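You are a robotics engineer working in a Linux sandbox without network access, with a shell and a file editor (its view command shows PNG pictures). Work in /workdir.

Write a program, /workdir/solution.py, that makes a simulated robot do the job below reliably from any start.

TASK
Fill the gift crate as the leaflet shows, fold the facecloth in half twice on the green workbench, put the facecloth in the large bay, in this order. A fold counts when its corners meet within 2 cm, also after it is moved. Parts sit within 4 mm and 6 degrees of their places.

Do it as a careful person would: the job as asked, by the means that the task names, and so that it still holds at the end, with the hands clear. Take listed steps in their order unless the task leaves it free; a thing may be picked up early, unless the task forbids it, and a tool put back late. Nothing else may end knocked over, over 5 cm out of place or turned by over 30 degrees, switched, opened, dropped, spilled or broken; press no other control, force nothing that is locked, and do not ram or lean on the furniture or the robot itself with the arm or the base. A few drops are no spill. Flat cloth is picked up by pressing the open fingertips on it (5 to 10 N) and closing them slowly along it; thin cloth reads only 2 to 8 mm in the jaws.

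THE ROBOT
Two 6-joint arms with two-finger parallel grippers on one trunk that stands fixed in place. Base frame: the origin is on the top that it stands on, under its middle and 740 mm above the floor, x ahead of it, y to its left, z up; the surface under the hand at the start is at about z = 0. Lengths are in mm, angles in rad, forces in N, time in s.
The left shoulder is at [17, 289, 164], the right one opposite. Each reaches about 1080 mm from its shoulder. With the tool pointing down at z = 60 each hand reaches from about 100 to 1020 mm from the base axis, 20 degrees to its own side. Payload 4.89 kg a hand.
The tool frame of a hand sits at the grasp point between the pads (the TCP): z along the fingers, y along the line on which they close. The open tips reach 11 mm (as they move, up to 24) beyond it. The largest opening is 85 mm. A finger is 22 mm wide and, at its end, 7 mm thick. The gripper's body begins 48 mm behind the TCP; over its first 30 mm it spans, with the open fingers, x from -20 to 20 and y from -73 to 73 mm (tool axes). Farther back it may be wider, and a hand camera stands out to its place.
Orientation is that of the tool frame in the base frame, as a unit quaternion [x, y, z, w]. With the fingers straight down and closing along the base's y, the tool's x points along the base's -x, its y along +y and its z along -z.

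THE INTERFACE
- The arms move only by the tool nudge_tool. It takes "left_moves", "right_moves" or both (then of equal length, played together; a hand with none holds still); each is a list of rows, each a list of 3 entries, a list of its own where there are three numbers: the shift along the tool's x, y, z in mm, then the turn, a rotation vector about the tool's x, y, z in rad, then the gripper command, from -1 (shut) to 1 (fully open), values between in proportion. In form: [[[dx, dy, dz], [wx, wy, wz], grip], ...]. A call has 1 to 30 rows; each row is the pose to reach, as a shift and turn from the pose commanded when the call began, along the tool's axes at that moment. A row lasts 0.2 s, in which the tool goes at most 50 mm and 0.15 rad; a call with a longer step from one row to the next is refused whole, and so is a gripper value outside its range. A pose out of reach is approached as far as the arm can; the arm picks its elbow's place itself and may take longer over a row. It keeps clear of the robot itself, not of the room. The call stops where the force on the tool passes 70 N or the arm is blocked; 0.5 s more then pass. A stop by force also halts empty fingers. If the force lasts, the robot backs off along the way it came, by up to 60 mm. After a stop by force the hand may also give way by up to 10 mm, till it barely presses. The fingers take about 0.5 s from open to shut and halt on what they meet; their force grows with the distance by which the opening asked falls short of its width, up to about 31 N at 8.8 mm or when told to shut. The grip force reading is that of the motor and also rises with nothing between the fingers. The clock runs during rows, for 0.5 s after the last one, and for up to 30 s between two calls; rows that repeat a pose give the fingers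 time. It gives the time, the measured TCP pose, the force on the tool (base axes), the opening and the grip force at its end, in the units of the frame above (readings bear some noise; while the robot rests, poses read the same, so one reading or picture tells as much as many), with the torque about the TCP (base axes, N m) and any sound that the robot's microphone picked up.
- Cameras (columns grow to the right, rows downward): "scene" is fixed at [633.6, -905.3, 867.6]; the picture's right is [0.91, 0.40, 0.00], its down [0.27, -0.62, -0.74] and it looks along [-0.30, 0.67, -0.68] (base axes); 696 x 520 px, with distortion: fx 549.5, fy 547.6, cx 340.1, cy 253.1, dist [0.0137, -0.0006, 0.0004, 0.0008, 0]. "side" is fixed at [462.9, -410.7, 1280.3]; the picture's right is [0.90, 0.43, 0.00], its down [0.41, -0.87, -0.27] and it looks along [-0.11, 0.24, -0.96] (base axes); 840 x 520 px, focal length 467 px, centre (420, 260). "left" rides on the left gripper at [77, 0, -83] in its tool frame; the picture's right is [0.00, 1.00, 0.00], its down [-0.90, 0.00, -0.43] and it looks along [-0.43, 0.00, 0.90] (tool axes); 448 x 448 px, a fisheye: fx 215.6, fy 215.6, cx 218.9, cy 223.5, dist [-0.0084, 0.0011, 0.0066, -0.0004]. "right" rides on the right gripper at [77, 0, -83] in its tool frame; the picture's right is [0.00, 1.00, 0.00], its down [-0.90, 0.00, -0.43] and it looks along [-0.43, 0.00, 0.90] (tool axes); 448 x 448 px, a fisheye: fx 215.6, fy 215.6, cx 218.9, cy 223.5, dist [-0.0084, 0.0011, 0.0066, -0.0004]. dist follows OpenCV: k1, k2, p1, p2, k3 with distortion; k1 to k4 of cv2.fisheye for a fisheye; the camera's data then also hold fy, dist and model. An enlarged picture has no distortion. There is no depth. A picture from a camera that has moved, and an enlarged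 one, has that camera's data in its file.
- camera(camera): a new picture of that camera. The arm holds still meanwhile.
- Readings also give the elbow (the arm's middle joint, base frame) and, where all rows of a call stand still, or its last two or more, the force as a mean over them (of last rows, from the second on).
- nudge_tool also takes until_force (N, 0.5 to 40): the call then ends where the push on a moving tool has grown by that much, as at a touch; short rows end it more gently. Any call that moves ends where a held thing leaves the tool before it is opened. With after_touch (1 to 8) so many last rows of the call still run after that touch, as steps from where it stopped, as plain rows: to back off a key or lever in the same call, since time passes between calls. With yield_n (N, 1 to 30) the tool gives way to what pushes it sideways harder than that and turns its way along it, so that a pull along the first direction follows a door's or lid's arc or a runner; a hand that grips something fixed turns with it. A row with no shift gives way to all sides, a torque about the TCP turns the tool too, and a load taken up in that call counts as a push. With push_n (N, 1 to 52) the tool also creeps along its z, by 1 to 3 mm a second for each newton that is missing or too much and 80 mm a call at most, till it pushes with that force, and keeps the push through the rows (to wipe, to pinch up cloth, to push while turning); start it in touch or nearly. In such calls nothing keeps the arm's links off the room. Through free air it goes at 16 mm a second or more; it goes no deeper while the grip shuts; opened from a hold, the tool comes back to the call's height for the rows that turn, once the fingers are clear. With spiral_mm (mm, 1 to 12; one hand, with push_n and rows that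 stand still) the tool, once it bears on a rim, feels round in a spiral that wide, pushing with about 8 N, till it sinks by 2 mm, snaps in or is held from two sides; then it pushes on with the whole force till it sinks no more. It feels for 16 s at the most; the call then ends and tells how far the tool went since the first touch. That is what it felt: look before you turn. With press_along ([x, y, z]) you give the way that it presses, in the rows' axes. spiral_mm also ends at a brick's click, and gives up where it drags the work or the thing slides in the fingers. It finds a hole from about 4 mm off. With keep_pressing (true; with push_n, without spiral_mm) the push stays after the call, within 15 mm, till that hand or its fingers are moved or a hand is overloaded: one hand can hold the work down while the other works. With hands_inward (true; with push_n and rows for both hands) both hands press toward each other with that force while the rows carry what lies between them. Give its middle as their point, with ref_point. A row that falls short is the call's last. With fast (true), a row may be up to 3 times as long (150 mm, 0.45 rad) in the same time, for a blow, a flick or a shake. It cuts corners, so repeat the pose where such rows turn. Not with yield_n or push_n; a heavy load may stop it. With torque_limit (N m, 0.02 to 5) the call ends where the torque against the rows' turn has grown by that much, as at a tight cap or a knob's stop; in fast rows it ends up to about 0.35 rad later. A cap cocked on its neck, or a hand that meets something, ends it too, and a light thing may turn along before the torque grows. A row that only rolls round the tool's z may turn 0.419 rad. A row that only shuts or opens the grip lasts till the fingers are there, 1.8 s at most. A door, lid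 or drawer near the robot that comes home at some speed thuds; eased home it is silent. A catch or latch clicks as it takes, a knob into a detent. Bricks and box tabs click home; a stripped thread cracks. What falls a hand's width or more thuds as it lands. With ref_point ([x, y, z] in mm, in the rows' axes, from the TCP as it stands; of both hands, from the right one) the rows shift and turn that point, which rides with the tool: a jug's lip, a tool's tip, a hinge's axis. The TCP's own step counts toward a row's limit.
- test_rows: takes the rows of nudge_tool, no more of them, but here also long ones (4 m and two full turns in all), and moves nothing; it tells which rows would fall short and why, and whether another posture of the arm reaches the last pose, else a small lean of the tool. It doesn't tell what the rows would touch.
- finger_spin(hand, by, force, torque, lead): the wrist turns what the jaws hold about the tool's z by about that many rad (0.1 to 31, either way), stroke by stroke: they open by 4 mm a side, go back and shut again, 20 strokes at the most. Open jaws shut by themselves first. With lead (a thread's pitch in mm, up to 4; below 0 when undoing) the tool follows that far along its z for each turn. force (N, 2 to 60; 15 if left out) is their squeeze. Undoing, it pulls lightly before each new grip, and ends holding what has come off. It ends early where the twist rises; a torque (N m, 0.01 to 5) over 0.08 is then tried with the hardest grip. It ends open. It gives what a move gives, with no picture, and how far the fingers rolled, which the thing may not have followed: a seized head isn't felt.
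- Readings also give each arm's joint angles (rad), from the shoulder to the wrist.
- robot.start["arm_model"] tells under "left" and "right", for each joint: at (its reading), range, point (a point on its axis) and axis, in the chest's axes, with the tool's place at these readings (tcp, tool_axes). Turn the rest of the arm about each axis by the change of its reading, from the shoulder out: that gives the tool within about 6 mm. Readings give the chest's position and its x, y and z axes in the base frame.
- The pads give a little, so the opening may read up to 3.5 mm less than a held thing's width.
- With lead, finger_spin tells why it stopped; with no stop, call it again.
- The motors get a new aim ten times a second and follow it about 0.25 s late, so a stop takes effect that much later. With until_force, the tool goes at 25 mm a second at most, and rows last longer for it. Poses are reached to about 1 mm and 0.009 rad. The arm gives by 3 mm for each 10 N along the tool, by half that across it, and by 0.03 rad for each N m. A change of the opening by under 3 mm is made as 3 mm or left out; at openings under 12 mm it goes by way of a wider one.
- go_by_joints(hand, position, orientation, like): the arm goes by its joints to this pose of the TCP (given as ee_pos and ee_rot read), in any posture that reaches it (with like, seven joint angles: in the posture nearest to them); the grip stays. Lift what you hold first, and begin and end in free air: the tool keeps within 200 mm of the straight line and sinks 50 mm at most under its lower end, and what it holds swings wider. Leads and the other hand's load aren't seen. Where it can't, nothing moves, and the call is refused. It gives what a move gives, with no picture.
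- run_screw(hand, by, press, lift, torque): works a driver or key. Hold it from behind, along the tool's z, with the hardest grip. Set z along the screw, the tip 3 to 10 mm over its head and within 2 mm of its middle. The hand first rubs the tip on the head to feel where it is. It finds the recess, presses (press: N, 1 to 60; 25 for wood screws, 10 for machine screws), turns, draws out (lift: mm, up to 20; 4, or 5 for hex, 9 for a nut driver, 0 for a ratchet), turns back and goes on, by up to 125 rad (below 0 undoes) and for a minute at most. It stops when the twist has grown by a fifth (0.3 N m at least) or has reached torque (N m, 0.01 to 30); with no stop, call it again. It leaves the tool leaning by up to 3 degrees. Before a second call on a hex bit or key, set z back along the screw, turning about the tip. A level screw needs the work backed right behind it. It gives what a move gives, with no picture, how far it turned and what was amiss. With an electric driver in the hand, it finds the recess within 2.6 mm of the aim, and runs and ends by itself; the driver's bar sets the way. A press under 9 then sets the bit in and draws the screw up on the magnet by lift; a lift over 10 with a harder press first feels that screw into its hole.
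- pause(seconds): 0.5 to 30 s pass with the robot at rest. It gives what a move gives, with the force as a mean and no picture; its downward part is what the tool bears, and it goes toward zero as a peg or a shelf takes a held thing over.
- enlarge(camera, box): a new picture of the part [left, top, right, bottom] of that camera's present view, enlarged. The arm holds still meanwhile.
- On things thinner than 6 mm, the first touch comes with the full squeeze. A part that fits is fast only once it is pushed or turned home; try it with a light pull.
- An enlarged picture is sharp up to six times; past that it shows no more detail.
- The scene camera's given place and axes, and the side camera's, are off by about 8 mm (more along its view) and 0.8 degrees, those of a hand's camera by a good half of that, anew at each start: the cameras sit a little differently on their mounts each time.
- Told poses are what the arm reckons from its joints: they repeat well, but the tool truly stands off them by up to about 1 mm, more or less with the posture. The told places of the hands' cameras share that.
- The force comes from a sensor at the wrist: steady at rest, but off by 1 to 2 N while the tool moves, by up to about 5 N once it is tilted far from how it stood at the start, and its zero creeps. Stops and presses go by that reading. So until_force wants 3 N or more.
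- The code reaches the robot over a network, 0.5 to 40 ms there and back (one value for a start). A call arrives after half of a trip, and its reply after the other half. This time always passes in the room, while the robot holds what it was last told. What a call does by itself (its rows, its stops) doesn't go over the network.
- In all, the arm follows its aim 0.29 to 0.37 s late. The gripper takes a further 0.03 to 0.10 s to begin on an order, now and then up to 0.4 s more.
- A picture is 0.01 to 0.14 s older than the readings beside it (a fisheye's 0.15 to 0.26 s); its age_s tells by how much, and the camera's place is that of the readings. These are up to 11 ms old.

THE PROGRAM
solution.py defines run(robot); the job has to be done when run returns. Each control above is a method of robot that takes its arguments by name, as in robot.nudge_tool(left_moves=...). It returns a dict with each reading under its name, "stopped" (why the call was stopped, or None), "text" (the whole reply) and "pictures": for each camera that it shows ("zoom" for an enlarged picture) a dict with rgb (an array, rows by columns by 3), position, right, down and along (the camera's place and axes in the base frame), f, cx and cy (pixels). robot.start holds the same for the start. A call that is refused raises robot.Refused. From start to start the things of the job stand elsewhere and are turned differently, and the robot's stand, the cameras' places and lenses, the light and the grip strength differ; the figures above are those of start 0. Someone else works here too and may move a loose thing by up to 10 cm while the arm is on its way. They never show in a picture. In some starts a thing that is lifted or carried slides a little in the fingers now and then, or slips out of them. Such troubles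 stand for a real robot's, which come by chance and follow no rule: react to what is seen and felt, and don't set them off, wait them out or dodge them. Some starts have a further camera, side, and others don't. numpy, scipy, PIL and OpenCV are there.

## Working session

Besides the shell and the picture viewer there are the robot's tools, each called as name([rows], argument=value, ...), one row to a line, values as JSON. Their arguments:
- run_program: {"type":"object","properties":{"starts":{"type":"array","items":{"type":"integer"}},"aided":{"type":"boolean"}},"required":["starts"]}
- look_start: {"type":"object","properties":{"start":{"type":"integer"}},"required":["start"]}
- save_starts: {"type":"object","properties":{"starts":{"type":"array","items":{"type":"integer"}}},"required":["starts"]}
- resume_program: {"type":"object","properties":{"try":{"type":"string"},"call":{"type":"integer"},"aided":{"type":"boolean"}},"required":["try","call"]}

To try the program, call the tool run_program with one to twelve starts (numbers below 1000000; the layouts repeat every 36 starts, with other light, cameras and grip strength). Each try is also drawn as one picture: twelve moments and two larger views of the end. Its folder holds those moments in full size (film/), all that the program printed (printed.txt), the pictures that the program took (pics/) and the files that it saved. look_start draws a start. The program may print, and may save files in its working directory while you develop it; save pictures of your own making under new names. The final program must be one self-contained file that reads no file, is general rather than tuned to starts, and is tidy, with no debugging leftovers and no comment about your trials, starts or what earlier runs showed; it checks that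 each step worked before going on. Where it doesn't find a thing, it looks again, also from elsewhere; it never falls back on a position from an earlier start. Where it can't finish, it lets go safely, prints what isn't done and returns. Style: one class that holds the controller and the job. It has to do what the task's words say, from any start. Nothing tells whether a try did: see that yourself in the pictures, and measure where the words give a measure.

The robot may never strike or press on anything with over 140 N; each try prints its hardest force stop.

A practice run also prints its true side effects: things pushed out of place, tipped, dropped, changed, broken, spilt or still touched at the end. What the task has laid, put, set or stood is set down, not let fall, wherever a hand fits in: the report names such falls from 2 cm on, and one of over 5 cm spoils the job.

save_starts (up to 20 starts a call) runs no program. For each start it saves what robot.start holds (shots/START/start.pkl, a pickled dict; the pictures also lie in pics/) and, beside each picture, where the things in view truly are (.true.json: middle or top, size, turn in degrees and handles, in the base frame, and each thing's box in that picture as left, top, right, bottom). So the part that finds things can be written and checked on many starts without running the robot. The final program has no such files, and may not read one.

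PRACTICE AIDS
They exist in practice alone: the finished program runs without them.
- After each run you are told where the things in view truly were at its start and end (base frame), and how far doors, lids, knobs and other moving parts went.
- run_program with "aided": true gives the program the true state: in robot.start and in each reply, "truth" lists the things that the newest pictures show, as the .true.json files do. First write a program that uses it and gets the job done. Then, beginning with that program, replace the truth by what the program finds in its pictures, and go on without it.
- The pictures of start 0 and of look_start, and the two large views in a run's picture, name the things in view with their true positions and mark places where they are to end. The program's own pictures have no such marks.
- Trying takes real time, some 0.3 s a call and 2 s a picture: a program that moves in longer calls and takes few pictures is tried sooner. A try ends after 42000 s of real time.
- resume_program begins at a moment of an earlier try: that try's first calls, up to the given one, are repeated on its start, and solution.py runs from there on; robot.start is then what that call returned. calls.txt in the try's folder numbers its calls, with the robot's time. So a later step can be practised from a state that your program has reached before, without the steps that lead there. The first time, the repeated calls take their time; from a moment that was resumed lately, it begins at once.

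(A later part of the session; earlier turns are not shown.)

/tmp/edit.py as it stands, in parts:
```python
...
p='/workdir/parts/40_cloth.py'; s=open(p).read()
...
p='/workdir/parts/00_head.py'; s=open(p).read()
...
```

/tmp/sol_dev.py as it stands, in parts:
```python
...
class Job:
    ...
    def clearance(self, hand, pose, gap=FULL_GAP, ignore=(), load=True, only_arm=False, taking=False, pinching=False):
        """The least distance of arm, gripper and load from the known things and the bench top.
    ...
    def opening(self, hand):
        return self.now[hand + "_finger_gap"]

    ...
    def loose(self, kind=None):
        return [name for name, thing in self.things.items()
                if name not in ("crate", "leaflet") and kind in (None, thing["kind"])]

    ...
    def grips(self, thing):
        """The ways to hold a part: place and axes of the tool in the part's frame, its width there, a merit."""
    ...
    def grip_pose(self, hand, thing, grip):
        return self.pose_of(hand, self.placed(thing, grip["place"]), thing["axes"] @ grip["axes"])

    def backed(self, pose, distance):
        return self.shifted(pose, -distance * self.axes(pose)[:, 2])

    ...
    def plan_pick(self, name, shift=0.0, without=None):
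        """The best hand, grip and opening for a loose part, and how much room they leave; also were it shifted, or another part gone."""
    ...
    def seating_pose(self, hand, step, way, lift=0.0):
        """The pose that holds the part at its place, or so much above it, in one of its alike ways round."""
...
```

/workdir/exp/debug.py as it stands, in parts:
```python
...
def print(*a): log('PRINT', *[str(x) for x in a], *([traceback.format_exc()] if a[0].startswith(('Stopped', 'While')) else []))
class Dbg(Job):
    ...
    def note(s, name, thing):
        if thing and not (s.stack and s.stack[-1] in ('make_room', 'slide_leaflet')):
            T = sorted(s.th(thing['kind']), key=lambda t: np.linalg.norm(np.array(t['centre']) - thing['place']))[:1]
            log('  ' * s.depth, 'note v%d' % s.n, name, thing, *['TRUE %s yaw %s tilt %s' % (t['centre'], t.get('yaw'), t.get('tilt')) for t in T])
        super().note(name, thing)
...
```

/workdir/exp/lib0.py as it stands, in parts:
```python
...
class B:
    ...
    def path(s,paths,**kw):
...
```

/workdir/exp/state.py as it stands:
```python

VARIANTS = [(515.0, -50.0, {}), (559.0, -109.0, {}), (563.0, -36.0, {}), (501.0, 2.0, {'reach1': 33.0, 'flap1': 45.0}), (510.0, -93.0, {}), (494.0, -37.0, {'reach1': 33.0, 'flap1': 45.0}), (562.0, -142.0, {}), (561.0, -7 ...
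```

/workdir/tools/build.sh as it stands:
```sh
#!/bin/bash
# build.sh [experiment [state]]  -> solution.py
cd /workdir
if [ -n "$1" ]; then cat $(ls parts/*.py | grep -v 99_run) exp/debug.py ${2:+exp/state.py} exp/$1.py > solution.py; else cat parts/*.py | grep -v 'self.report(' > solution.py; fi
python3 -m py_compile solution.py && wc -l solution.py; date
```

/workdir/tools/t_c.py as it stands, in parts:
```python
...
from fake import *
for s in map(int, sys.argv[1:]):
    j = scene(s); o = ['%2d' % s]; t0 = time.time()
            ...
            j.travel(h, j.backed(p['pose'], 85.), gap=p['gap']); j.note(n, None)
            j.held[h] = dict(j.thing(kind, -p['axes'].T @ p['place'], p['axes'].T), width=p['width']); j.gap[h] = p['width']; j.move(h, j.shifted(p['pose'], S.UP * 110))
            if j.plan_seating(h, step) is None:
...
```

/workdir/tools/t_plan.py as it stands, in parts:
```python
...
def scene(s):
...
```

```bash
cd /workdir; cat parts/00_head.py parts/10_motion.py
```

```text
"""Fill the gift crate, fold the facecloth in half twice and lay it in the large bay.

A pose is [x, y, z, lean_x, lean_y, yaw]: the tool points straight down, is turned by yaw
about the vertical and then leant by the level rotation vector (lean_x, lean_y).
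Lengths are in mm, angles in rad, forces in N.
"""
import itertools

import cv2
import numpy as np
from scipy import ndimage
from scipy.optimize import least_squares
from scipy.spatial import ConvexHull
from scipy.spatial.distance import cdist
from scipy.spatial.transform import Rotation

HANDS = ("left", "right")
UP = np.array([0.0, 0.0, 1.0])
TOOL_DOWN = np.diag([-1.0, 1.0, -1.0])
FULL_GAP = 85.0

MOUNT_SLACK = (5.0, 5.0, 8.0, 0.01, 0.01, 0.01)
SLACK_FREE = (30.0, 30.0, 10.0, 0.2, 0.2, 0.4)
SLACK_NEAR = (5.0, 5.0, 3.0, 0.05, 0.05, 0.1)
SLACK_FIXED = (0.3, 0.3, 0.3, 0.003, 0.003, 0.003)
SLACK_LEVEL = (30.0, 30.0, 0.01, 1e-4, 1e-4, 0.3)
SLACK_RESTING = (10.0, 10.0, 0.2, 0.002, 0.002, 0.2)
SLACK_COARSE = (30.0, 30.0, 5.0, 0.01, 0.01, 0.3)

NAMES = {"long": "long divider", "short": "short divider", "pink": "pink bottle", "teal": "teal flask",
         "orange": "orange bottle", "purple": "purple jar", "blue": "blue bottle"}

# Hue, its spread and the least saturation.
COLOURS = {"wood": (42.0, 12.5, 0.25), "brown": (20.0, 10.0, 0.28), "orange": (24.0, 9.0, 0.58),
           "bench": (132.0, 34.0, 0.08), "teal": (175.0, 13.0, 0.45), "blue": (218.0, 16.0, 0.4),
           "purple": (272.0, 20.0, 0.23), "pink": (342.0, 20.0, 0.18), "white": (0.0, 180.0, 0.0)}

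BOARD_TOP, RIB_TOP = 8.0, 16.0
# The board and its ribs that hold the dividers upright, from the middle of the row of short ones: middle and half size.
BOARD = (0.0, -41.0, 135.0, 110.0)
RIBS = [(x, 0.0, 7.0, 14.0) for x in (-99.0, -33.0, 33.0, 99.0)] + [(x, 57.0, 6.0, 7.0) for x in (-49.0, 49.0)]
CRATE_HALF = (126.0, 129.0, 20.0)
CRATE_FLOOR, SLOT_TOP, CRATE_RIM = 5.0, 36.5, 40.0
# The middle of the large bay along the crate's x, and its half size.
LARGE_BAY = (27.0, 93.0, 123.0)
DIVIDERS = {"long": (122.5, 2.0, 18.0), "short": (22.5, 2.0, 18.0)}
# Radius, heights of shoulder and neck, radius of the cap, whole height.
BOTTLES = {"pink": (19.2, 52.0, 62.0, 10.1, 84.0), "teal": (20.0, 71.0, 79.0, 12.0, 96.0),
           "orange": (19.8, 59.5, 67.0, 16.7, 86.0), "purple": (20.5, 39.0, 41.5, 20.3, 56.0),
           "blue": (19.5, 52.0, 61.0, 13.8, 78.0)}
# The leaflet's steps: each part with its place in the crate, x towards the large bay, and its turn.
STEPS = ([("long", -72.0, 0.0, np.pi / 2)] + [("short", -97.0, y, 0.0) for y in (-75.0, -25.0, 25.0, 75.0)]
         + [(kind, -97.0, 50.0 * bay - 100.0, 0.0) for bay, kind in enumerate(("pink", "teal", "orange", "purple", "blue"))])
LEAFLET_HALF = 210.0
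LEAFLET_FACE = ((96.0, 2.0), (-45.0, 265.0))
CLOTH_SIDE = 300.0
# A pinch: the opening it starts with, and how far it lies from the side and from the held edge of the cloth.
PINCH_GAP, PINCH_ASIDE, PINCH_INSET = 50.0, 24.0, 46.0
PINCH_FORCE = 7.0
PACKET_GAP, RELEASE_GAP = 78.0, 34.0
# How far from the edge the inner fingertip rests to take up a hem, the end of the strip and the twice folded cloth.
HEM_REACH, STRIP_REACH, PACKET_REACH = 33.0, 36.0, 62.0
# The tilt that lowers the outer fingertip to the bench beside several layers.
LAYERS_TILT = 0.25
# How far the hem and the end of the strip come to lie beyond the fingers that let them go.
HEM_FLAP, STRIP_FLAP = 32.0, 26.0
# In the second fold the upper hem lies inside and gains, so it is laid a little slack and towards its near end.
HEM_SLACK, HEM_SHIFT = 12.0, 10.0
# The least opening of fingers that hold two layers.
TWO_LAYERS = 5.6


class Job:
    """The controller of both arms and the job that they do."""

    def __init__(self, robot):
        self.robot = robot
        self.start = robot.start
        self.now = dict(robot.start)
        self.at_rest = True
        self.gap = {hand: FULL_GAP for hand in HANDS}
        self.mount = {hand: np.zeros(6) for hand in HANDS}
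        self.lens = {hand: self.lens_in_tool(hand) for hand in HANDS}
        self.gain = {hand: np.ones(3) for hand in HANDS}
        self.held = {hand: None for hand in HANDS}
        self.things = {}
        self.bench = np.zeros((0, 2), np.float32)
        self.leaflet_home = None
        self.cloth = None
        self.peeled = False
        self.lane = None
        self.strips = []
        self.seated = []
        self.tried = []
        self.chance = np.random.default_rng(0)
        self.obstacles = {"mast": self.rings([(z, 36.0) for z in np.arange(0.0, 1000.0, 40.0)])[::3]}

    # ------------------------------------------------------------------ geometry

    @staticmethod
    def turn(vector):
        return Rotation.from_rotvec(vector).as_matrix()

    @staticmethod
    def unit(vector):
        vector = np.asarray(vector, float)
        return vector / max(np.linalg.norm(vector), 1e-9)

    @staticmethod
    def heading(angle):
        return np.array([np.cos(angle), np.sin(angle), 0.0])

    @staticmethod
    def bearing(vector):
        return float(np.arctan2(vector[1], vector[0]))

    @staticmethod
    def wrap(angle, near=0.0, period=2 * np.pi):
        return near + (angle - near + period / 2) % period - period / 2

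    @staticmethod
    def at(point, z=None, yaw=0.0, lean=(0.0, 0.0)):
        """A pose at this point, or over it at the height z."""
        return np.array([point[0], point[1], point[2] if z is None else z, lean[0], lean[1], yaw], float)

    @staticmethod
    def shifted(pose, shift):
        return np.asarray(pose, float) + np.r_[shift, 0.0, 0.0, 0.0]

    def near(self, pose, other):
        """The same pose with its yaw changed by whole turns to that of another."""
        return self.at(pose, None, self.wrap(pose[5], other[5]), pose[3:5])

    def lean_to(self, way, angle):
        """The lean that swings the fingertips towards a level direction."""
        return (np.cross(self.unit([way[0], way[1], 0.0]), UP) * angle)[:2]

    def axes(self, pose):
        return self.turn([pose[3], pose[4], 0.0]) @ self.turn([0.0, 0.0, pose[5]]) @ TOOL_DOWN

    def pose_of(self, hand, point, axes):
        """The pose with these tool axes, its yaw in the range that the wrist has there."""
        swing = np.cross(-UP, axes[:, 2])
        lean = self.unit(swing + [1e-7, 0.0, 0.0]) * np.arctan2(np.linalg.norm(swing), -axes[2, 2])
        yaw = self.bearing((self.turn(-lean) @ axes @ TOOL_DOWN)[:, 0])
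        return self.unwound(hand, self.at(point, None, yaw, lean))

    # ------------------------------------------------------------------ the arms' shape

    @staticmethod
    def other(hand):
        return HANDS[1 - HANDS.index(hand)]

    @staticmethod
    def base(hand):
        return np.array([60.0, 420.0 if hand == "left" else -420.0, 164.0])

    def outward(self, hand, point):
        """The heading of the arm that holds its tool upright at this point."""
        way = np.asarray(point[:2]) - self.base(hand)[:2]
        aside = np.arcsin(134.0 / max(np.linalg.norm(way), 134.0))
        return self.bearing(way) + (aside if hand == "left" else -aside)

    def twist(self, hand, pose):
        """How far the wrist is rolled from the middle of its range, in the sense of the yaw."""
        axes = self.axes(pose)
        cross = np.cross(axes[:, 2], np.cross(UP, self.heading(self.outward(hand, pose[:3] - 242.0 * axes[:, 2]))))
        return -np.arctan2(cross @ axes[:, 1], -cross @ axes[:, 0])

    def unwound(self, hand, pose):
        """The same pose with its yaw changed by whole turns into the range of the wrist."""
        twist = self.twist(hand, pose)
        return self.at(pose, None, self.wrap(pose[5] - twist, self.outward(hand, pose)) + twist, pose[3:5])

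    def posture(self, hand, pose):
        """Joint angles and link capsules of the elbow-up arm at a pose; None if out of reach."""
        side = 1.0 if hand == "right" else -1.0
        axes, base = self.axes(pose), self.base(hand)
        wrist = pose[:3] - 242.0 * axes[:, 2]
        if np.linalg.norm((wrist - base)[:2]) < 150.0:
            return None
        heading = self.outward(hand, wrist)
        ahead = self.heading(heading)
        inward = side * np.cross(UP, ahead)
        cross = side * np.cross(axes[:, 2], inward)
        if np.linalg.norm(cross) < 0.25:
            return None
        cross = self.unit(cross)
        knuckle = wrist - 100.0 * cross
        forearm_end = knuckle - 127.0 * inward
        out, rise = (forearm_end - base) @ ahead, forearm_end[2] - base[2]
        span = np.hypot(out, rise)
        if not 170.0 < span < 795.0:
            return None
        shoulder_lean = np.arctan2(out, rise) - np.arccos((425.0**2 + span**2 - 392.0**2) / (850.0 * span))
        elbow_bend = np.pi - np.arccos((425.0**2 + 392.0**2 - span**2) / (850.0 * 392.0))
        pitch = shoulder_lean + elbow_bend - np.arctan2(cross @ ahead, cross[2]) + np.pi / 2
        bend = np.arccos(np.clip(axes[:, 2] @ inward, -1.0, 1.0))
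        roll = side * np.arctan2(cross @ axes[:, 1], -cross @ axes[:, 0])
        joints = np.array([side * heading, shoulder_lean, 0.0, elbow_bend, pitch, bend, roll])
        limits = np.array(self.start["arm_model"][hand]["range"])
        if np.any((joints < limits[:, 0] + 0.03)[[0, 1, 3, 4, 5, 6]] | (joints > limits[:, 1] - 0.03)[[0, 1, 3, 4, 5, 6]]):
            return None
        shoulder = base + 138.0 * inward
        elbow = shoulder + 425.0 * (np.sin(shoulder_lean) * ahead + np.cos(shoulder_lean) * UP)
        camera = pose[:3] + axes @ [80.0, 0.0, -98.0]
        links = [(shoulder, elbow, 59.0), (shoulder + 20.0 * inward, base, 62.0), (elbow + 9.0 * inward, elbow - 111.0 * inward, 57.0),
                 (elbow - 131.0 * inward, forearm_end, 41.0), (forearm_end - 20.0 * inward, knuckle + 5.0 * inward, 43.0),
                 (knuckle - 10.0 * cross, wrist + 10.0 * cross, 43.0), (wrist - 20.0 * axes[:, 2], pose[:3] - 115.0 * axes[:, 2], 42.0),
                 (camera, pose[:3] - 125.0 * axes[:, 2], 26.0)]
        return {"joints": joints, "links": links}

    @staticmethod
    def tip_reach(gap):
        """How far the fingertips stand beyond the TCP."""
        return float(np.interp(gap, [0, 20, 43, 60, 75, 85], [24.0, 24.0, 22.0, 19.0, 15.0, 11.0]))

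    def hand_boxes(self, gap):
        """The gripper as boxes (middle, half size) in the tool frame."""
        tip, half = self.tip_reach(gap), gap / 2
        boxes = [((0.0, 0.0, -70.0), (20.0, 62.0 + 0.13 * gap, 22.0))]
        for side in (-1.0, 1.0):
            boxes.append(((0.0, side * (half + 3.75), tip - 19.0), (11.0, 3.75, 19.0)))
            boxes.append(((0.0, side * (half + 10.0), tip - 38.0), (14.0, 10.0, 10.0)))
            boxes.append(((0.0, side * (half + 17.0), tip - 58.0), (19.0, 20.0, 10.0)))
        return boxes

    @staticmethod
    def link_distance(points, a, b):
        along = np.clip((points - a) @ (b - a) / ((b - a) @ (b - a)), 0.0, 1.0)
        return np.linalg.norm(points - a - along[:, None] * (b - a), axis=1)

    def arm_spheres(self, hand, pose, gap, fingers=True):
        """An arm with its gripper as spheres: rows of middle and radius."""
        posture = self.posture(hand, pose)
        links = [(a, b, radius + (0.0 if number else 15.0)) for number, (a, b, radius) in enumerate(posture["links"] if posture else [])]
        spheres = [np.c_[np.linspace(a, b, 2 + int(np.linalg.norm(b - a) / 30)), np.full(2 + int(np.linalg.norm(b - a) / 30), radius)]
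                   for a, b, radius in links]
        for y, z, radius in ((gap / 2, 10.0, 14.0), (gap / 2 + 8.0, -20.0, 18.0), (gap / 4 + 28.0, -55.0, 26.0), (20.0, -90.0, 34.0))[0 if fingers else 2:]:
            spheres.append(np.c_[pose[:3] + np.array([[0.0, y, z], [0.0, -y, z]]) @ self.axes(pose).T, [radius] * 2])
        return np.concatenate(spheres)

    @staticmethod
    def spheres_apart(first, second):
        return float((cdist(first[:, :3], second[:, :3]) - first[:, 3:] - second[:, 3]).min())

    def arms_apart(self, poses, gap=FULL_GAP, fingers=True):
        return self.spheres_apart(*(self.arm_spheres(hand, poses[hand], gap, fingers) for hand in HANDS))

    def clearance(self, hand, pose, gap=FULL_GAP, ignore=(), load=True, only_arm=False, taking=False, pinching=False):
        """The least distance of arm, gripper and load from the known things and the bench top.

        A hand that is taking a part or pinching cloth has none of the things between its fingers; the latter keeps its low wrist farther off them.
        """
        posture = self.posture(hand, pose)
        if posture is None:
            return -1000.0
        axes = self.axes(pose)
        least = min(min(a[2], b[2]) - radius for a, b, radius in posture["links"])
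        clouds = [cloud for name, cloud in self.obstacles.items() if name not in ignore]
        points = np.concatenate(clouds) if clouds else np.full((1, 3), 1e4)
        for number, (a, b, radius) in enumerate(posture["links"]):
            nearest = self.link_distance(points[points[:, 2] > min(a[2], b[2]) - radius - 100.0], a, b).min(initial=1e4)
            least = min(least, nearest - radius - (20.0 if pinching and number > 2 else 0.0))
        if only_arm:
            return float(least)
        local = (points[np.linalg.norm(points - pose[:3], axis=1) < 260.0] - pose[:3]) @ axes
        boxes = self.hand_boxes(gap)
        if taking or pinching:
            boxes.append(((0.0, 0.0, self.tip_reach(gap) - 19.0), (11.0, gap / 2 + (7.5 if taking else 0.0), 19.0)))
        if load and self.held[hand]:
            corners = self.corners(self.held[hand])
            boxes.append(((corners.max(axis=0) + corners.min(axis=0)) / 2, np.ptp(corners, axis=0) / 2))
        for middle, half in boxes:
            beyond = np.abs(local - middle) - half
            apart = np.linalg.norm(np.maximum(beyond, 0.0), axis=1) + np.minimum(beyond.max(axis=1), 0.0)
            least = min(least, apart.min(initial=1e4))
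            if middle[2] < -25.0:
                least = min(least, pose[2] + axes[2] @ middle - np.abs(axes[2]) @ half)
        return float(least)

    def way_clearance(self, hand, path, gap, floor=-np.inf):
        """The least clearance along a path, from the things and from the other arm; it ends early under the floor."""
        other, least = self.other(hand), np.inf
        spheres = self.arm_spheres(other, self.pose(other), self.gap[other])
        for a, b in zip(path, path[1:]):
            for pose in np.linspace(a, b, 2 + int(np.linalg.norm((b - a) * [1, 1, 1, 200, 200, 100]) / 30))[1:]:
                apart = self.spheres_apart(self.arm_spheres(hand, pose, gap), spheres)
                least = min(least, self.clearance(hand, pose, gap), apart - 18.0)
                if least <= floor:
                    return least
        return least

    def ways(self, hand, here, goal):
        """Paths from one pose to another: up, across and down at first, then by ever other detours."""
        top = max(here[2], goal[2])
        for pull, rise in sorted(itertools.product((0.0, 70.0, 140.0, -80.0), (0.0, 30.0, 70.0, 130.0, 210.0, 300.0)),
                                 key=lambda way: abs(way[0]) + way[1]):
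            ends = [self.at(pose, min(top + rise, max(top, 480.0)), pose[5], pose[3:5]) for pose in (here, goal)]
            middle = (ends[0] + ends[1]) / 2
            middle = self.shifted(middle, pull * self.unit((self.base(hand) - middle[:3]) * [1, 1, 0]))
            if min(here[2], goal[2]) > 230.0 and not pull and not rise:
                yield [here, goal]
            yield [here, ends[0], middle, ends[1], goal]
        chance = np.random.default_rng(0)
        for spread in np.linspace(60.0, 220.0, 250):
            vias = [self.shifted(pose, chance.uniform(-spread, spread, 3) + 60.0 * UP) for pose in (here, goal)]
            yield [here, *(self.at(via, max(via[2], 160.0), via[5], via[3:5]) for via in vias), goal]

    def plan_way(self, hand, goal, gap):
        """The first of the ways that keeps clear, or else the clearest, and its clearance."""
        here, best = self.pose(hand), (-np.inf, [goal])
        wanted = min(28.0, self.clearance(hand, here, gap), self.way_clearance(hand, [goal, goal], gap)) - 4.0
        for number, path in enumerate(self.ways(hand, here, goal)):
            least = self.way_clearance(hand, path, gap, best[0] + 1.0)
            if least > best[0] + 1.0:
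                best = (least, [pose for before, pose in zip(path, path[1:]) if np.abs(pose - before).max() > 1e-6] or [goal])
            if best[0] >= wanted or (number >= 24 and best[0] > 12.0):
                break
        return best

    # ------------------------------------------------------------------ moving

    def call(self, name, **arguments):
        try:
            reply = getattr(self.robot, name)(**arguments)
        except self.robot.Refused as refusal:
            raise RuntimeError(f"the robot refused a call: {refusal}") from refusal
        self.now.update(reply)
        self.at_rest = name in ("pause", "camera", "enlarge")
        return reply

    def tool(self, hand):
        """The measured place and axes of a tool."""
        return np.array(self.now[hand + "_ee_pos"], float), Rotation.from_quat(self.now[hand + "_ee_rot"]).as_matrix()

    def pose(self, hand):
        return self.pose_of(hand, *self.tool(hand))

    def opening(self, hand):
        return self.now[hand + "_finger_gap"]

    def row(self, hand, shift=(0.0, 0.0, 0.0), turn=(0.0, 0.0, 0.0)):
        return [[float(v) for v in shift], [float(v) for v in turn], float(2.0 * self.gap[hand] / FULL_GAP - 1.0)]

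    def drive(self, paths, step=46.0, **options):
        """Lead one or both hands through equally many poses. True if they got to the end."""
        paths = {hand: [np.asarray(pose, float) for pose in path] for hand, path in paths.items()}
        last = {hand: self.pose(hand) for hand in paths}
        for _ in range(40):
            last = {hand: self.near(self.pose(hand), last[hand]) for hand in paths}
            origin = {hand: self.tool(hand) for hand in paths}
            rows = {hand: [] for hand in paths}
            first = next(iter(paths))
            while paths[first] and len(rows[first]) < 30:
                ways = {hand: path[0] - last[hand] for hand, path in paths.items()}
                count = max(1, int(np.ceil(max(max(np.linalg.norm(way[:3]) / step,
                                                   (np.linalg.norm(way[3:5]) + abs(way[5])) / min(0.135, step / 110))
                                               for way in ways.values()))))
                for hand, (place, axes) in origin.items():
                    last[hand] = last[hand] + ways[hand] / count
                    turn = Rotation.from_matrix(axes.T @ self.axes(last[hand])).as_rotvec()
                    rows[hand].append(self.row(hand, axes.T @ (last[hand][:3] - place), turn))
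                    if count == 1:
                        paths[hand].pop(0)
                if max(np.linalg.norm(made[-1][1]) for made in rows.values()) > 2.3:
                    break
            if self.call("nudge_tool", **{hand + "_moves": made for hand, made in rows.items()}, **options)["stopped"]:
                return False
            if any(np.linalg.norm(self.tool(hand)[0] - last[hand][:3]) > 16.0 for hand in paths):
                self.now["stopped"] = "it cannot get there"
                return False
            if not paths[first]:
                return True
        return False

    def move(self, hand, *path, gap=None, **options):
        if gap is not None:
            self.gap[hand] = float(gap)
        return self.drive({hand: path}, **options)

    def set_gap(self, hands, gap, rows=1, **options):
        """Open or shut one or both grippers where they stand; more rows make it slower."""
        moves = {}
        for hand in [hands] if isinstance(hands, str) else hands:
            moves[hand + "_moves"] = []
            for between in np.linspace(self.gap[hand], gap, rows + 1)[1:]:
                self.gap[hand] = float(between)
                moves[hand + "_moves"].append(self.row(hand))
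        return self.call("nudge_tool", **moves, **options)

    def go(self, hand, *path, **options):
        if not self.move(hand, *path, **options):
            raise RuntimeError(f"the {hand} arm was stopped: {self.now['stopped']}")

    def go_exactly(self, hand, goal, **options):
        for _ in range(3):
            self.go(hand, goal, **options)
            if np.abs((self.pose(hand) - goal) * [1, 1, 0.5, 60, 60, 120]).max() < 0.15:
                break

    def back_out(self, hand):
        """Bring a hand that stands too near to something, or at the end of its reach, step by step to where it has more room."""
        def room(pose):
            return self.way_clearance(hand, [pose, pose], self.gap[hand])

        home, path = self.home(hand), [self.pose(hand)]
        while len(path) < 8 and room(path[-1]) < 15.0:
            poses = [self.shifted(path[-1], 25.0 * self.unit(way)) for way in itertools.product((0, -1, 1), (0, -1, 1), (0, 1))]
            path.append(max(poses, key=lambda pose: room(pose) - np.linalg.norm((pose - home)[:3]) / 50.0))
        self.move(hand, *path, step=20.0)

    def travel(self, hand, goal, gap=None):
        """Go to a pose by a way that keeps clear of everything known; an empty other hand makes room."""
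        goal = self.unwound(hand, goal)
        widest = max(self.gap[hand], gap or 0.0)
        least, path = self.plan_way(hand, goal, widest)
        if least < 10.0 and not self.held[self.other(hand)] and not self.parked(self.other(hand)) and not self.parked(hand, goal):
            self.park(self.other(hand))
            least, path = self.plan_way(hand, goal, widest)
        if least < -4.0:
            self.back_out(hand)
            least, path = self.plan_way(hand, goal, widest)
        if least < -4.0:
            raise RuntimeError(f"no clear way for the {hand} arm")
        self.go(hand, *path, gap=gap, step=36.0 if self.held[hand] else 46.0)

    def home(self, hand):
        """A pose out of the way: as far to the arm's own side as the things there allow."""
        side = 1.0 if hand == "left" else -1.0
        poses = [self.at(self.base(hand) + 430.0 * self.heading(-side * angle), 420.0) for angle in (-0.1, 0.1, 0.3, 0.5, 0.7)]
        return max(poses, key=lambda pose: min(self.clearance(hand, pose, only_arm=True), 35.0))

    def parked(self, hand, pose=None):
        return np.linalg.norm((self.pose(hand) if pose is None else pose)[:3] - self.home(hand)[:3]) < 30.0

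    def park(self, hand):
        if not self.parked(hand):
            self.travel(hand, self.home(hand))

    def right_arms(self):
        """Bring an arm that stands in another posture into the one with the elbow up."""
        for hand in HANDS:
            posture = self.posture(hand, self.pose(hand))
            if posture is None or np.abs(posture["joints"] - self.now[hand + "_joint angles"]).max() > 0.4:
                self.call("go_by_joints", hand=hand, position=self.home(hand)[:3].tolist(), orientation=[0, 1, 0, 0],
                          like=self.posture(hand, self.home(hand))["joints"].tolist())
```

```bash
cd /workdir/tools; ../tools/build.sh; sed -i "s/j.gap\[h\] = p\['width'\]; j.move(h, j.shifted(p\['pose'\], S.UP \* 110))/j.gap[h] = p['width']; j.move(h, j.shifted(p['pose'], S.UP * 110)); dbg(j, h, kind, p, T, step)/" t_c.py; cat > /tmp/ins.py <<'EOF'
s=open('t_c.py').read()
s=s.replace("for s in map(int","def dbg(j, h, kind, p, T, step):\n    if os.environ.get('DBG'): print(kind, h, p['pose'].round(2), 'open', j.opening(h), [(round(j.clearance(h, j.seating_pose(h, step, w), j.opening(h) + 12, load=False), 1), j.seating_pose(h, step, w)[2:].round(2).tolist()) for w in range(4)])\nimport os\nfor s in map(int",1)
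open('t_c.py','w').write(s)
EOF
python3 /tmp/ins.py; DBG=1 python3 t_c.py 13; cat t_lane.py | head -40
```

```text
2641 solution.py
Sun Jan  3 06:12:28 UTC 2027
long right [ 712.   -335.     38.      0.      0.     -1.45] open 6.0 [(20.2, [43.0, 0.0, 0.0, -1.64]), (20.2, [43.0, 0.0, 0.0, 1.5]), (-1000.0, [3.0, 3.14, 0.0, 1.64]), (-1000.0, [3.0, 3.14, 0.0, 4.78])]
short right [ 517.   -240.     46.      0.      0.      1.57] open 6.0 [(9.8, [43.0, 0.0, 0.0, -0.07]), (9.8, [43.0, 0.0, 0.0, 3.07]), (-1000.0, [3.0, 3.14, 0.0, 0.07]), (-1000.0, [3.0, 3.14, 0.0, 3.21])]
short right [ 583.   -240.     46.      0.      0.      1.57] open 6.0 [(9.8, [43.0, 0.0, 0.0, -0.07]), (9.8, [43.0, 0.0, 0.0, 3.07]), (-1000.0, [3.0, 3.14, 0.0, 0.07]), (-1000.0, [3.0, 3.14, 0.0, 3.21])]
short right [ 649.   -240.     46.      0.      0.      1.57] open 6.0 [(9.8, [43.0, 0.0, 0.0, -0.07]), (9.8, [43.0, 0.0, 0.0, 3.07]), (-1000.0, [3.0, 3.14, 0.0, 0.07]), (-1000.0, [3.0, 3.14, 0.0, 3.21])]
short right [ 451.   -240.     39.65    0.      0.     -0.  ] open 45.0 [(-0.5, [36.65, 0.0, -0.0, -1.64]), (-0.5, [36.65, -0.0, 0.0, 1.5]), (-1000.0, [9.35, -3.13, 0.24, 4.63]), (-1000.0, [9.35, 3.14, -0.2, 1.51])]
13 | cal 5 | FAIL 'giving' [] [array([487.9, 462.9, 420. ,   0. ,  -0. ,   0. ]), array([ 451. , -240. ,  149.6,    0. ,    0. ,   -0. ])] | parks 2 | 16s
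from t_plan import *
def cloth_scene(s):
    j=scene(s)
    if 'leaflet' not in j.things: j.note('leaflet',j.thing('leaflet',j.things['crate']['place']+[-335,-45,0],j.turn([0,0,-0.12])))
    for n in j.loose(): j.note(n,None)
    j.seated=list(S.STEPS); j.note('crate',j.things['crate'])
    wb=truth(s)['green workbench'][0]['top']; j.bench=cv2.convexHull(j.patch(np.array(wb),395,595)[:,:2].astype(np.float32))[:,0]
    return j
def rect(j,line,d,a=0): return np.array([j.by_edge(line,x,y) for x,y in ((-150,a),(150,a),(150,d),(-150,d))])
if __name__=='__main__':
  for s in map(int,sys.argv[1:]):
    j=cloth_scene(s)
    if j is None: continue
    t0=time.time(); j.choose_places(); t1=time.time()-t0; out=[]
    for a in (-117,117):
        out.append(int(bool(j.plan_lead([j.lane_station(j.lane,252,a,h) for h in (0,90)]+j.spread_path(j.lane,252)))))
    F=rect(j,j.lane,300); f1=[(lambda st:st and round(st[-2]['left'][3:5]@np.cross(S.UP,j.heading(j.lane[2]))[:2],1))(j.plan_first_fold(np.roll(F,1,0)+a*j.heading(j.lane[2]))) for a in (0,)]
    c=j.things['crate']['place']; out.append(int(j.lane[1]-c[1]))
    S2=np.array([j.by_edge(j.lane,x,y) for x,y in ((-70,300),(-70,0),(75,0),(75,300))]); S2=S2-60*j.heading(j.lane[2]); f2=j.plan_second_fold(np.concatenate([np.linspace(a,b,50) for a,b in zip(S2,np.roll(S2,-1,0))]),S2)
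    print(s,j.lane.round(1),'spread',out,'f1',f1,'f2',f2 and [f2[k]['left'][3:5].round(1) for k in (0,-2)],'%.0f'%t1,flush=True)
```

```bash
cd /workdir/tools; cat t_plan.py | head -40; cat > /tmp/q.py <<'EOF'
import sys; sys.path.insert(0,'/workdir/tools')
from fake import *
for s in range(36):
    j=scene(s)
    if j is None: continue
    out=[]
    for n in j.loose('short'):
        T=j.things[n]
        # others shorts removed
        keep={k:j.things[k] for k in j.loose() if k!=n and j.things[k]['kind'] in ('short','long')}
        for k in keep: j.note(k,None)
        p=j.plan_pick(n)
        if p['width']>5 or p['room']<6 or np.linalg.norm(p['pose'][3:5])>.1:
            rs=[]
            for g in j.grips(T):
                if g['width']<5:
                    pose=j.grip_pose('right',T,g)
                    if np.linalg.norm(pose[3:5])<.75: rs.append((round(g['merit']),round(float(np.linalg.norm(pose[3:5])),2),round(min(j.clearance('right',j.backed(pose,b),16,(n,'board'),taking=True) for b in (0,40,85)),1)))
            out.append((T['place'][:2].round().tolist(),p['width'],round(p['room'],1),rs))
        for k,t in keep.items(): j.note(k,t)
    print(s,out,flush=True)
EOF
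python3 /tmp/q.py
```

```text
from dev import *
import time
def scene(s):
    j=job(s); T=truth(s)
    for k in (s%36,s%36+36):
        if k<40:
            for n,l in truth(k).items(): 
                if len(l)>len(T.get(n,[])): T[n]=l
    for n,l in T.items():
        for i,t in enumerate(l):
            if n.split()[0] in ('facecloth','green','large','board'): continue
            th=tthing(j,t)
            if th['kind'] in S.BOTTLES and t['tilt']>45: th['axes']=j.turn([0,0,np.radians(t['yaw'])])@j.turn([np.pi/2,0,0])
            j.note(th['kind'] if th['kind'] in('crate','leaflet') else f"{th['kind']} {i}",th)
    L={5:(224,-22,-5),6:(225,-128,3.5),7:(221,-20,-11.5),13:(227,-18,1.6),32:(244,-67,-10),20:(205,-80,0),21:(200,-80,0),27:(230,-40,0)}.get(s%36)
    if L and 'leaflet' not in j.things: j.note('leaflet',j.thing('leaflet',[L[0],L[1],0],j.turn([0,0,np.radians(L[2])])))
    return j
if __name__=='__main__':
  for s in range(36):
    j=scene(s); t0=time.time()
    if 'leaflet' not in j.things: print(s,'no leaflet'); continue
    r={n:round(j.plan_pick(n)['room']) for n in j.loose()}
    out=[]
    def fake(shift,j=j):
        o=j.travel; 
        def stop(h,p,gap=None): out.append((shift[:2].tolist(),h,p.round(1).tolist())); raise KeyError
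        j.travel=stop; return S.Job.slide_leaflet(j,shift)
    j.slide_leaflet=fake
    try: j.make_room(j.loose())
    except KeyError: pass
    if min(r.values())<8: print(s,{k:v for k,v in r.items() if v<8},out,'%.0fs'%(time.time()-t0),flush=True)
0 [([599.0, -290.0], 4.0, 27.3, [(0, 0.0, -27.4), (0, 0.0, -27.4), (-8, 0.0, -25.8), (-8, 0.0, -25.8), (-8, 0.3, -14.2), (-8, 0.3, -14.2), (-8, 0.3, -43.7), (-8, 0.3, -43.7), (-8, 0.55, -9.5), (-8, 0.55, -9.5), (-8, 0.55, -53.7), (-8, 0.55, -53.7)])]
1 [([649.0, -240.0], 4.0, 16.4, [(0, 0.0, -4.4), (0, 0.0, -4.4), (-8, 0.0, -3.3), (-8, 0.0, -3.3), (-8, 0.3, -3.8), (-8, 0.3, -3.8), (-8, 0.3, -4.5), (-8, 0.3, -4.5), (-8, 0.55, -7.3), (-8, 0.55, -7.3), (-8, 0.55, -1.6), (-8, 0.55, -1.6)])]
2 [([599.0, -290.0], 4.0, 16.5, [(0, 0.0, -44.7), (0, 0.0, -44.7), (-8, 0.0, -43.2), (-8, 0.0, -43.2), (-8, 0.3, -33.1), (-8, 0.3, -33.1), (-8, 0.3, -47.4), (-8, 0.3, -47.4), (-8, 0.55, -27.9), (-8, 0.55, -27.9), (-8, 0.55, -43.5), (-8, 0.55, -43.5)])]
3 [([649.0, -340.0], 4.0, -6.1, [(0, 0.0, -30.8), (0, 0.0, -30.8), (-8, 0.0, -29.2), (-8, 0.0, -29.2), (-8, 0.3, -18.6), (-8, 0.3, -18.6), (-8, 0.3, -44.1), (-8, 0.3, -44.1), (-8, 0.55, -14.4), (-8, 0.55, -14.4), (-8, 0.55, -57.6), (-8, 0.55, -57.6)]), ([583.0, -340.0], 4.0, 29.4, [(0, 0.0, -17.1), (0, 0.0, -17.1), (-8, 0.0, -15.3), (-8, 0.0, -15.3), (-8, 0.3, -2.7), (-8, 0.3, -2.7), (-8, 0.3, -33.8), (-8, 0.3, -33.8), (-8, 0.55, 3.6), (-8, 0.55, 3.6), (-8, 0.55, -51.7), (-8, 0.55, -51.7)]), ([517.0, -340.0], 4.0, 13.0, [(0, 0.0, -4.1), (0, 0.0, -4.1), (-8, 0.0, -2.1), (-8, 0.0, -2.1), (-8, 0.3, 13.0), (-8, 0.3, 13.0), (-8, 0.3, -24.1), (-8, 0.3, -24.1), (-8, 0.55, 20.5), (-8, 0.55, 20.5), (-8, 0.55, -44.4), (-8, 0.55, -44.4)])]
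4 []
5 []
6 []
7 []
8 [([649.0, -290.0], 4.0, 26.1, [(0, 0.0, -19.7), (0, 0.0, -19.7), (-8, 0.0, -18.1), (-8, 0.0, -18.1), (-8, 0.3, -9.9), (-8, 0.3, -9.9), (-8, 0.3, -34.1), (-8, 0.3, -34.1), (-8, 0.55, -6.8), (-8, 0.55, -6.8), (-8, 0.55, -46.3), (-8, 0.55, -46.3)]), ([583.0, -290.0], 4.0, 35.0, [(0, 0.0, -4.4), (0, 0.0, -4.4), (-8, 0.0, -2.6), (-8, 0.0, -2.6), (-8, 0.3, 8.2), (-8, 0.3, 8.2), (-8, 0.3, -21.1), (-8, 0.3, -21.1), (-8, 0.55, 12.3), (-8, 0.55, 12.3), (-8, 0.55, -36.7), (-8, 0.55, -36.7)])]
9 []
10 []
11 [([599.0, -340.0], 4.0, 15.0, [(0, 0.0, -12.9), (0, 0.0, -12.9), (-8, 0.0, -11.1), (-8, 0.0, -11.1), (-8, 0.3, -0.9), (-8, 0.3, -0.9), (-8, 0.3, -27.4), (-8, 0.3, -27.4), (-8, 0.55, 3.3), (-8, 0.55, 3.3), (-8, 0.55, -42.4), (-8, 0.55, -42.4)]), ([533.0, -340.0], 4.0, 15.3, [(0, 0.0, 0.6), (0, 0.0, 0.6), (-8, 0.0, 2.5), (-8, 0.0, 2.5), (-8, 0.3, 15.3), (-8, 0.3, 15.3), (-8, 0.3, -17.7), (-8, 0.3, -17.7), (-8, 0.55, 21.4), (-8, 0.55, 21.4), (-8, 0.55, -34.6), (-8, 0.55, -34.6)])]
12 [([599.0, -290.0], 4.0, 11.4, [(0, 0.0, -17.9), (0, 0.0, -17.9), (-8, 0.0, -16.2), (-8, 0.0, -16.2), (-8, 0.3, -6.0), (-8, 0.3, -6.0), (-8, 0.3, -31.5), (-8, 0.3, -31.5), (-8, 0.55, -1.6), (-8, 0.55, -1.6), (-8, 0.55, -38.5), (-8, 0.55, -38.5)]), ([533.0, -290.0], 4.0, 11.4, [(0, 0.0, -3.1), (0, 0.0, -3.1), (-8, 0.0, -1.2), (-8, 0.0, -1.2), (-8, 0.3, 11.4), (-8, 0.3, 11.4), (-8, 0.3, -20.6), (-8, 0.3, -20.6), (-8, 0.55, 16.9), (-8, 0.55, 16.9), (-8, 0.55, -33.7), (-8, 0.55, -33.7)])]
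13 [([451.0, -240.0], 45.0, 20.7, [(0, 0.0, -2.0), (0, 0.0, -2.0), (-8, 0.0, 4.7), (-8, 0.0, 4.7), (-8, 0.3, 10.6), (-8, 0.3, 10.6), (-8, 0.3, -4.6), (-8, 0.3, -4.6), (-8, 0.55, 20.0), (-8, 0.55, 20.0), (-8, 0.55, -5.8), (-8, 0.55, -5.8)])]
14 [([599.0, -290.0], 4.0, 6.3, [(0, 0.0, -24.2), (0, 0.0, -24.2), (-8, 0.0, -22.5), (-8, 0.0, -22.5), (-8, 0.3, -12.5), (-8, 0.3, -12.5), (-8, 0.3, -36.5), (-8, 0.3, -36.5), (-8, 0.55, -8.1), (-8, 0.55, -8.1), (-8, 0.55, -39.0), (-8, 0.55, -39.0)]), ([533.0, -290.0], 4.0, 25.8, [(0, 0.0, -9.7), (0, 0.0, -9.7), (-8, 0.0, -7.8), (-8, 0.0, -7.8), (-8, 0.3, 4.7), (-8, 0.3, 4.7), (-8, 0.3, -26.6), (-8, 0.3, -26.6), (-8, 0.55, 10.2), (-8, 0.55, 10.2), (-8, 0.55, -36.8), (-8, 0.55, -36.8)])]
15 []
16 [([649.0, -240.0], 4.0, 17.8, [(0, 0.0, -3.6), (0, 0.0, -3.6), (-8, 0.0, -1.9), (-8, 0.0, -1.9), (-8, 0.3, 4.3), (-8, 0.3, 4.3), (-8, 0.3, -14.0), (-8, 0.3, -14.0), (-8, 0.55, 5.7), (-8, 0.55, 5.7), (-8, 0.55, -23.1), (-8, 0.55, -23.1)])]
17 []
18 [([649.0, -240.0], 45.0, 14.8, [(0, 0.0, 1.9), (0, 0.0, 1.9), (-8, 0.0, 1.9), (-8, 0.0, 1.9), (-8, 0.3, 1.9), (-8, 0.3, 1.9), (-8, 0.3, 1.9), (-8, 0.3, 1.9), (-8, 0.55, 3.8), (-8, 0.55, 3.8), (-8, 0.55, 2.2), (-8, 0.55, 2.2)])]
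19 []
20 [([599.0, -290.0], 4.0, 7.9, [(0, 0.0, -3.3), (0, 0.0, -3.3), (-8, 0.0, -1.5), (-8, 0.0, -1.5), (-8, 0.3, 7.9), (-8, 0.3, 7.9), (-8, 0.3, -19.1), (-8, 0.3, -19.1), (-8, 0.55, 11.5), (-8, 0.55, 11.5), (-8, 0.55, -33.6), (-8, 0.55, -33.6)])]
21 [([599.0, -290.0], 4.0, 17.5, [(0, 0.0, -7.9), (0, 0.0, -7.9), (-8, 0.0, -6.1), (-8, 0.0, -6.1), (-8, 0.3, 3.3), (-8, 0.3, 3.3), (-8, 0.3, -23.8), (-8, 0.3, -23.8), (-8, 0.55, 7.0), (-8, 0.55, 7.0), (-8, 0.55, -38.0), (-8, 0.55, -38.0)])]
22 [([649.0, -290.0], 4.0, 21.5, [(0, 0.0, -19.1), (0, 0.0, -19.1), (-8, 0.0, -17.4), (-8, 0.0, -17.4), (-8, 0.3, -8.7), (-8, 0.3, -8.7), (-8, 0.3, -33.2), (-8, 0.3, -33.2), (-8, 0.55, -5.4), (-8, 0.55, -5.4), (-8, 0.55, -47.9), (-8, 0.55, -47.9)]), ([583.0, -290.0], 4.0, 38.0, [(0, 0.0, -3.4), (0, 0.0, -3.4), (-8, 0.0, -1.6), (-8, 0.0, -1.6), (-8, 0.3, 9.2), (-8, 0.3, 9.2), (-8, 0.3, -20.4), (-8, 0.3, -20.4), (-8, 0.55, 13.8), (-8, 0.55, 13.8), (-8, 0.55, -37.4), (-8, 0.55, -37.4)])]
23 []
24 [([649.0, -240.0], 45.0, 14.8, [(0, 0.0, -2.0), (0, 0.0, -2.0), (-8, 0.0, 4.5), (-8, 0.0, 4.5), (-8, 0.3, -3.0), (-8, 0.3, -3.0), (-8, 0.3, 7.8), (-8, 0.3, 7.8), (-8, 0.55, -2.2), (-8, 0.55, -2.2), (-8, 0.55, 2.2), (-8, 0.55, 2.2)])]
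25 [([599.0, -290.0], 4.0, 26.6, [(0, 0.0, -18.7), (0, 0.0, -18.7), (-8, 0.0, -16.9), (-8, 0.0, -16.9), (-8, 0.3, -6.5), (-8, 0.3, -6.5), (-8, 0.3, -33.3), (-8, 0.3, -33.3), (-8, 0.55, -2.8), (-8, 0.55, -2.8), (-8, 0.55, -49.7), (-8, 0.55, -49.7)]), ([533.0, -290.0], 4.0, 10.7, [(0, 0.0, -3.8), (0, 0.0, -3.8), (-8, 0.0, -1.9), (-8, 0.0, -1.9), (-8, 0.3, 10.7), (-8, 0.3, 10.7), (-8, 0.3, -21.6), (-8, 0.3, -21.6), (-8, 0.55, 16.3), (-8, 0.55, 16.3), (-8, 0.55, -40.6), (-8, 0.55, -40.6)])]
26 [([649.0, -340.0], 4.0, 8.7, [(0, 0.0, -6.6), (0, 0.0, -6.6), (-8, 0.0, -4.8), (-8, 0.0, -4.8), (-8, 0.3, 4.8), (-8, 0.3, 4.8), (-8, 0.3, -21.5), (-8, 0.3, -21.5), (-8, 0.55, 8.7), (-8, 0.55, 8.7), (-8, 0.55, -36.1), (-8, 0.55, -36.1)])]
27 []
28 [([649.0, -240.0], 4.0, 16.2, [(0, 0.0, -6.0), (0, 0.0, -6.0), (-8, 0.0, -4.5), (-8, 0.0, -4.5), (-8, 0.3, -1.8), (-8, 0.3, -1.8), (-8, 0.3, -10.9), (-8, 0.3, -10.9), (-8, 0.55, -3.1), (-8, 0.55, -3.1), (-8, 0.55, -12.9), (-8, 0.55, -12.9)])]
29 [([649.0, -340.0], 4.0, 14.9, [(0, 0.0, 5.1), (0, 0.0, 5.1), (-8, 0.0, 6.9), (-8, 0.0, 6.9), (-8, 0.3, 14.9), (-8, 0.3, 14.9), (-8, 0.3, -7.4), (-8, 0.3, -7.4), (-8, 0.55, 16.5), (-8, 0.55, 16.5), (-8, 0.55, -20.1), (-8, 0.55, -20.1)])]
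30 [([599.0, -340.0], 4.0, 17.2, [(0, 0.0, -30.7), (0, 0.0, -30.7), (-8, 0.0, -29.1), (-8, 0.0, -29.1), (-8, 0.3, -17.7), (-8, 0.3, -17.7), (-8, 0.3, -47.2), (-8, 0.3, -47.2), (-8, 0.55, -11.8), (-8, 0.55, -11.8), (-8, 0.55, -52.3), (-8, 0.55, -52.3)]), ([533.0, -340.0], 4.0, 34.5, [(0, 0.0, -18.2), (0, 0.0, -18.2), (-8, 0.0, -16.3), (-8, 0.0, -16.3), (-8, 0.3, -2.2), (-8, 0.3, -2.2), (-8, 0.3, -37.4), (-8, 0.3, -37.4), (-8, 0.55, 5.0), (-8, 0.55, 5.0), (-8, 0.55, -53.5), (-8, 0.55, -53.5)])]
31 []
32 [([649.0, -240.0], 4.0, 27.2, [(0, 0.0, -4.7), (0, 0.0, -4.7), (-8, 0.0, -3.0), (-8, 0.0, -3.0), (-8, 0.3, 2.4), (-8, 0.3, 2.4), (-8, 0.3, -13.9), (-8, 0.3, -13.9), (-8, 0.55, 3.1), (-8, 0.55, 3.1), (-8, 0.55, -21.2), (-8, 0.55, -21.2)])]
33 []
34 []
35 []
```

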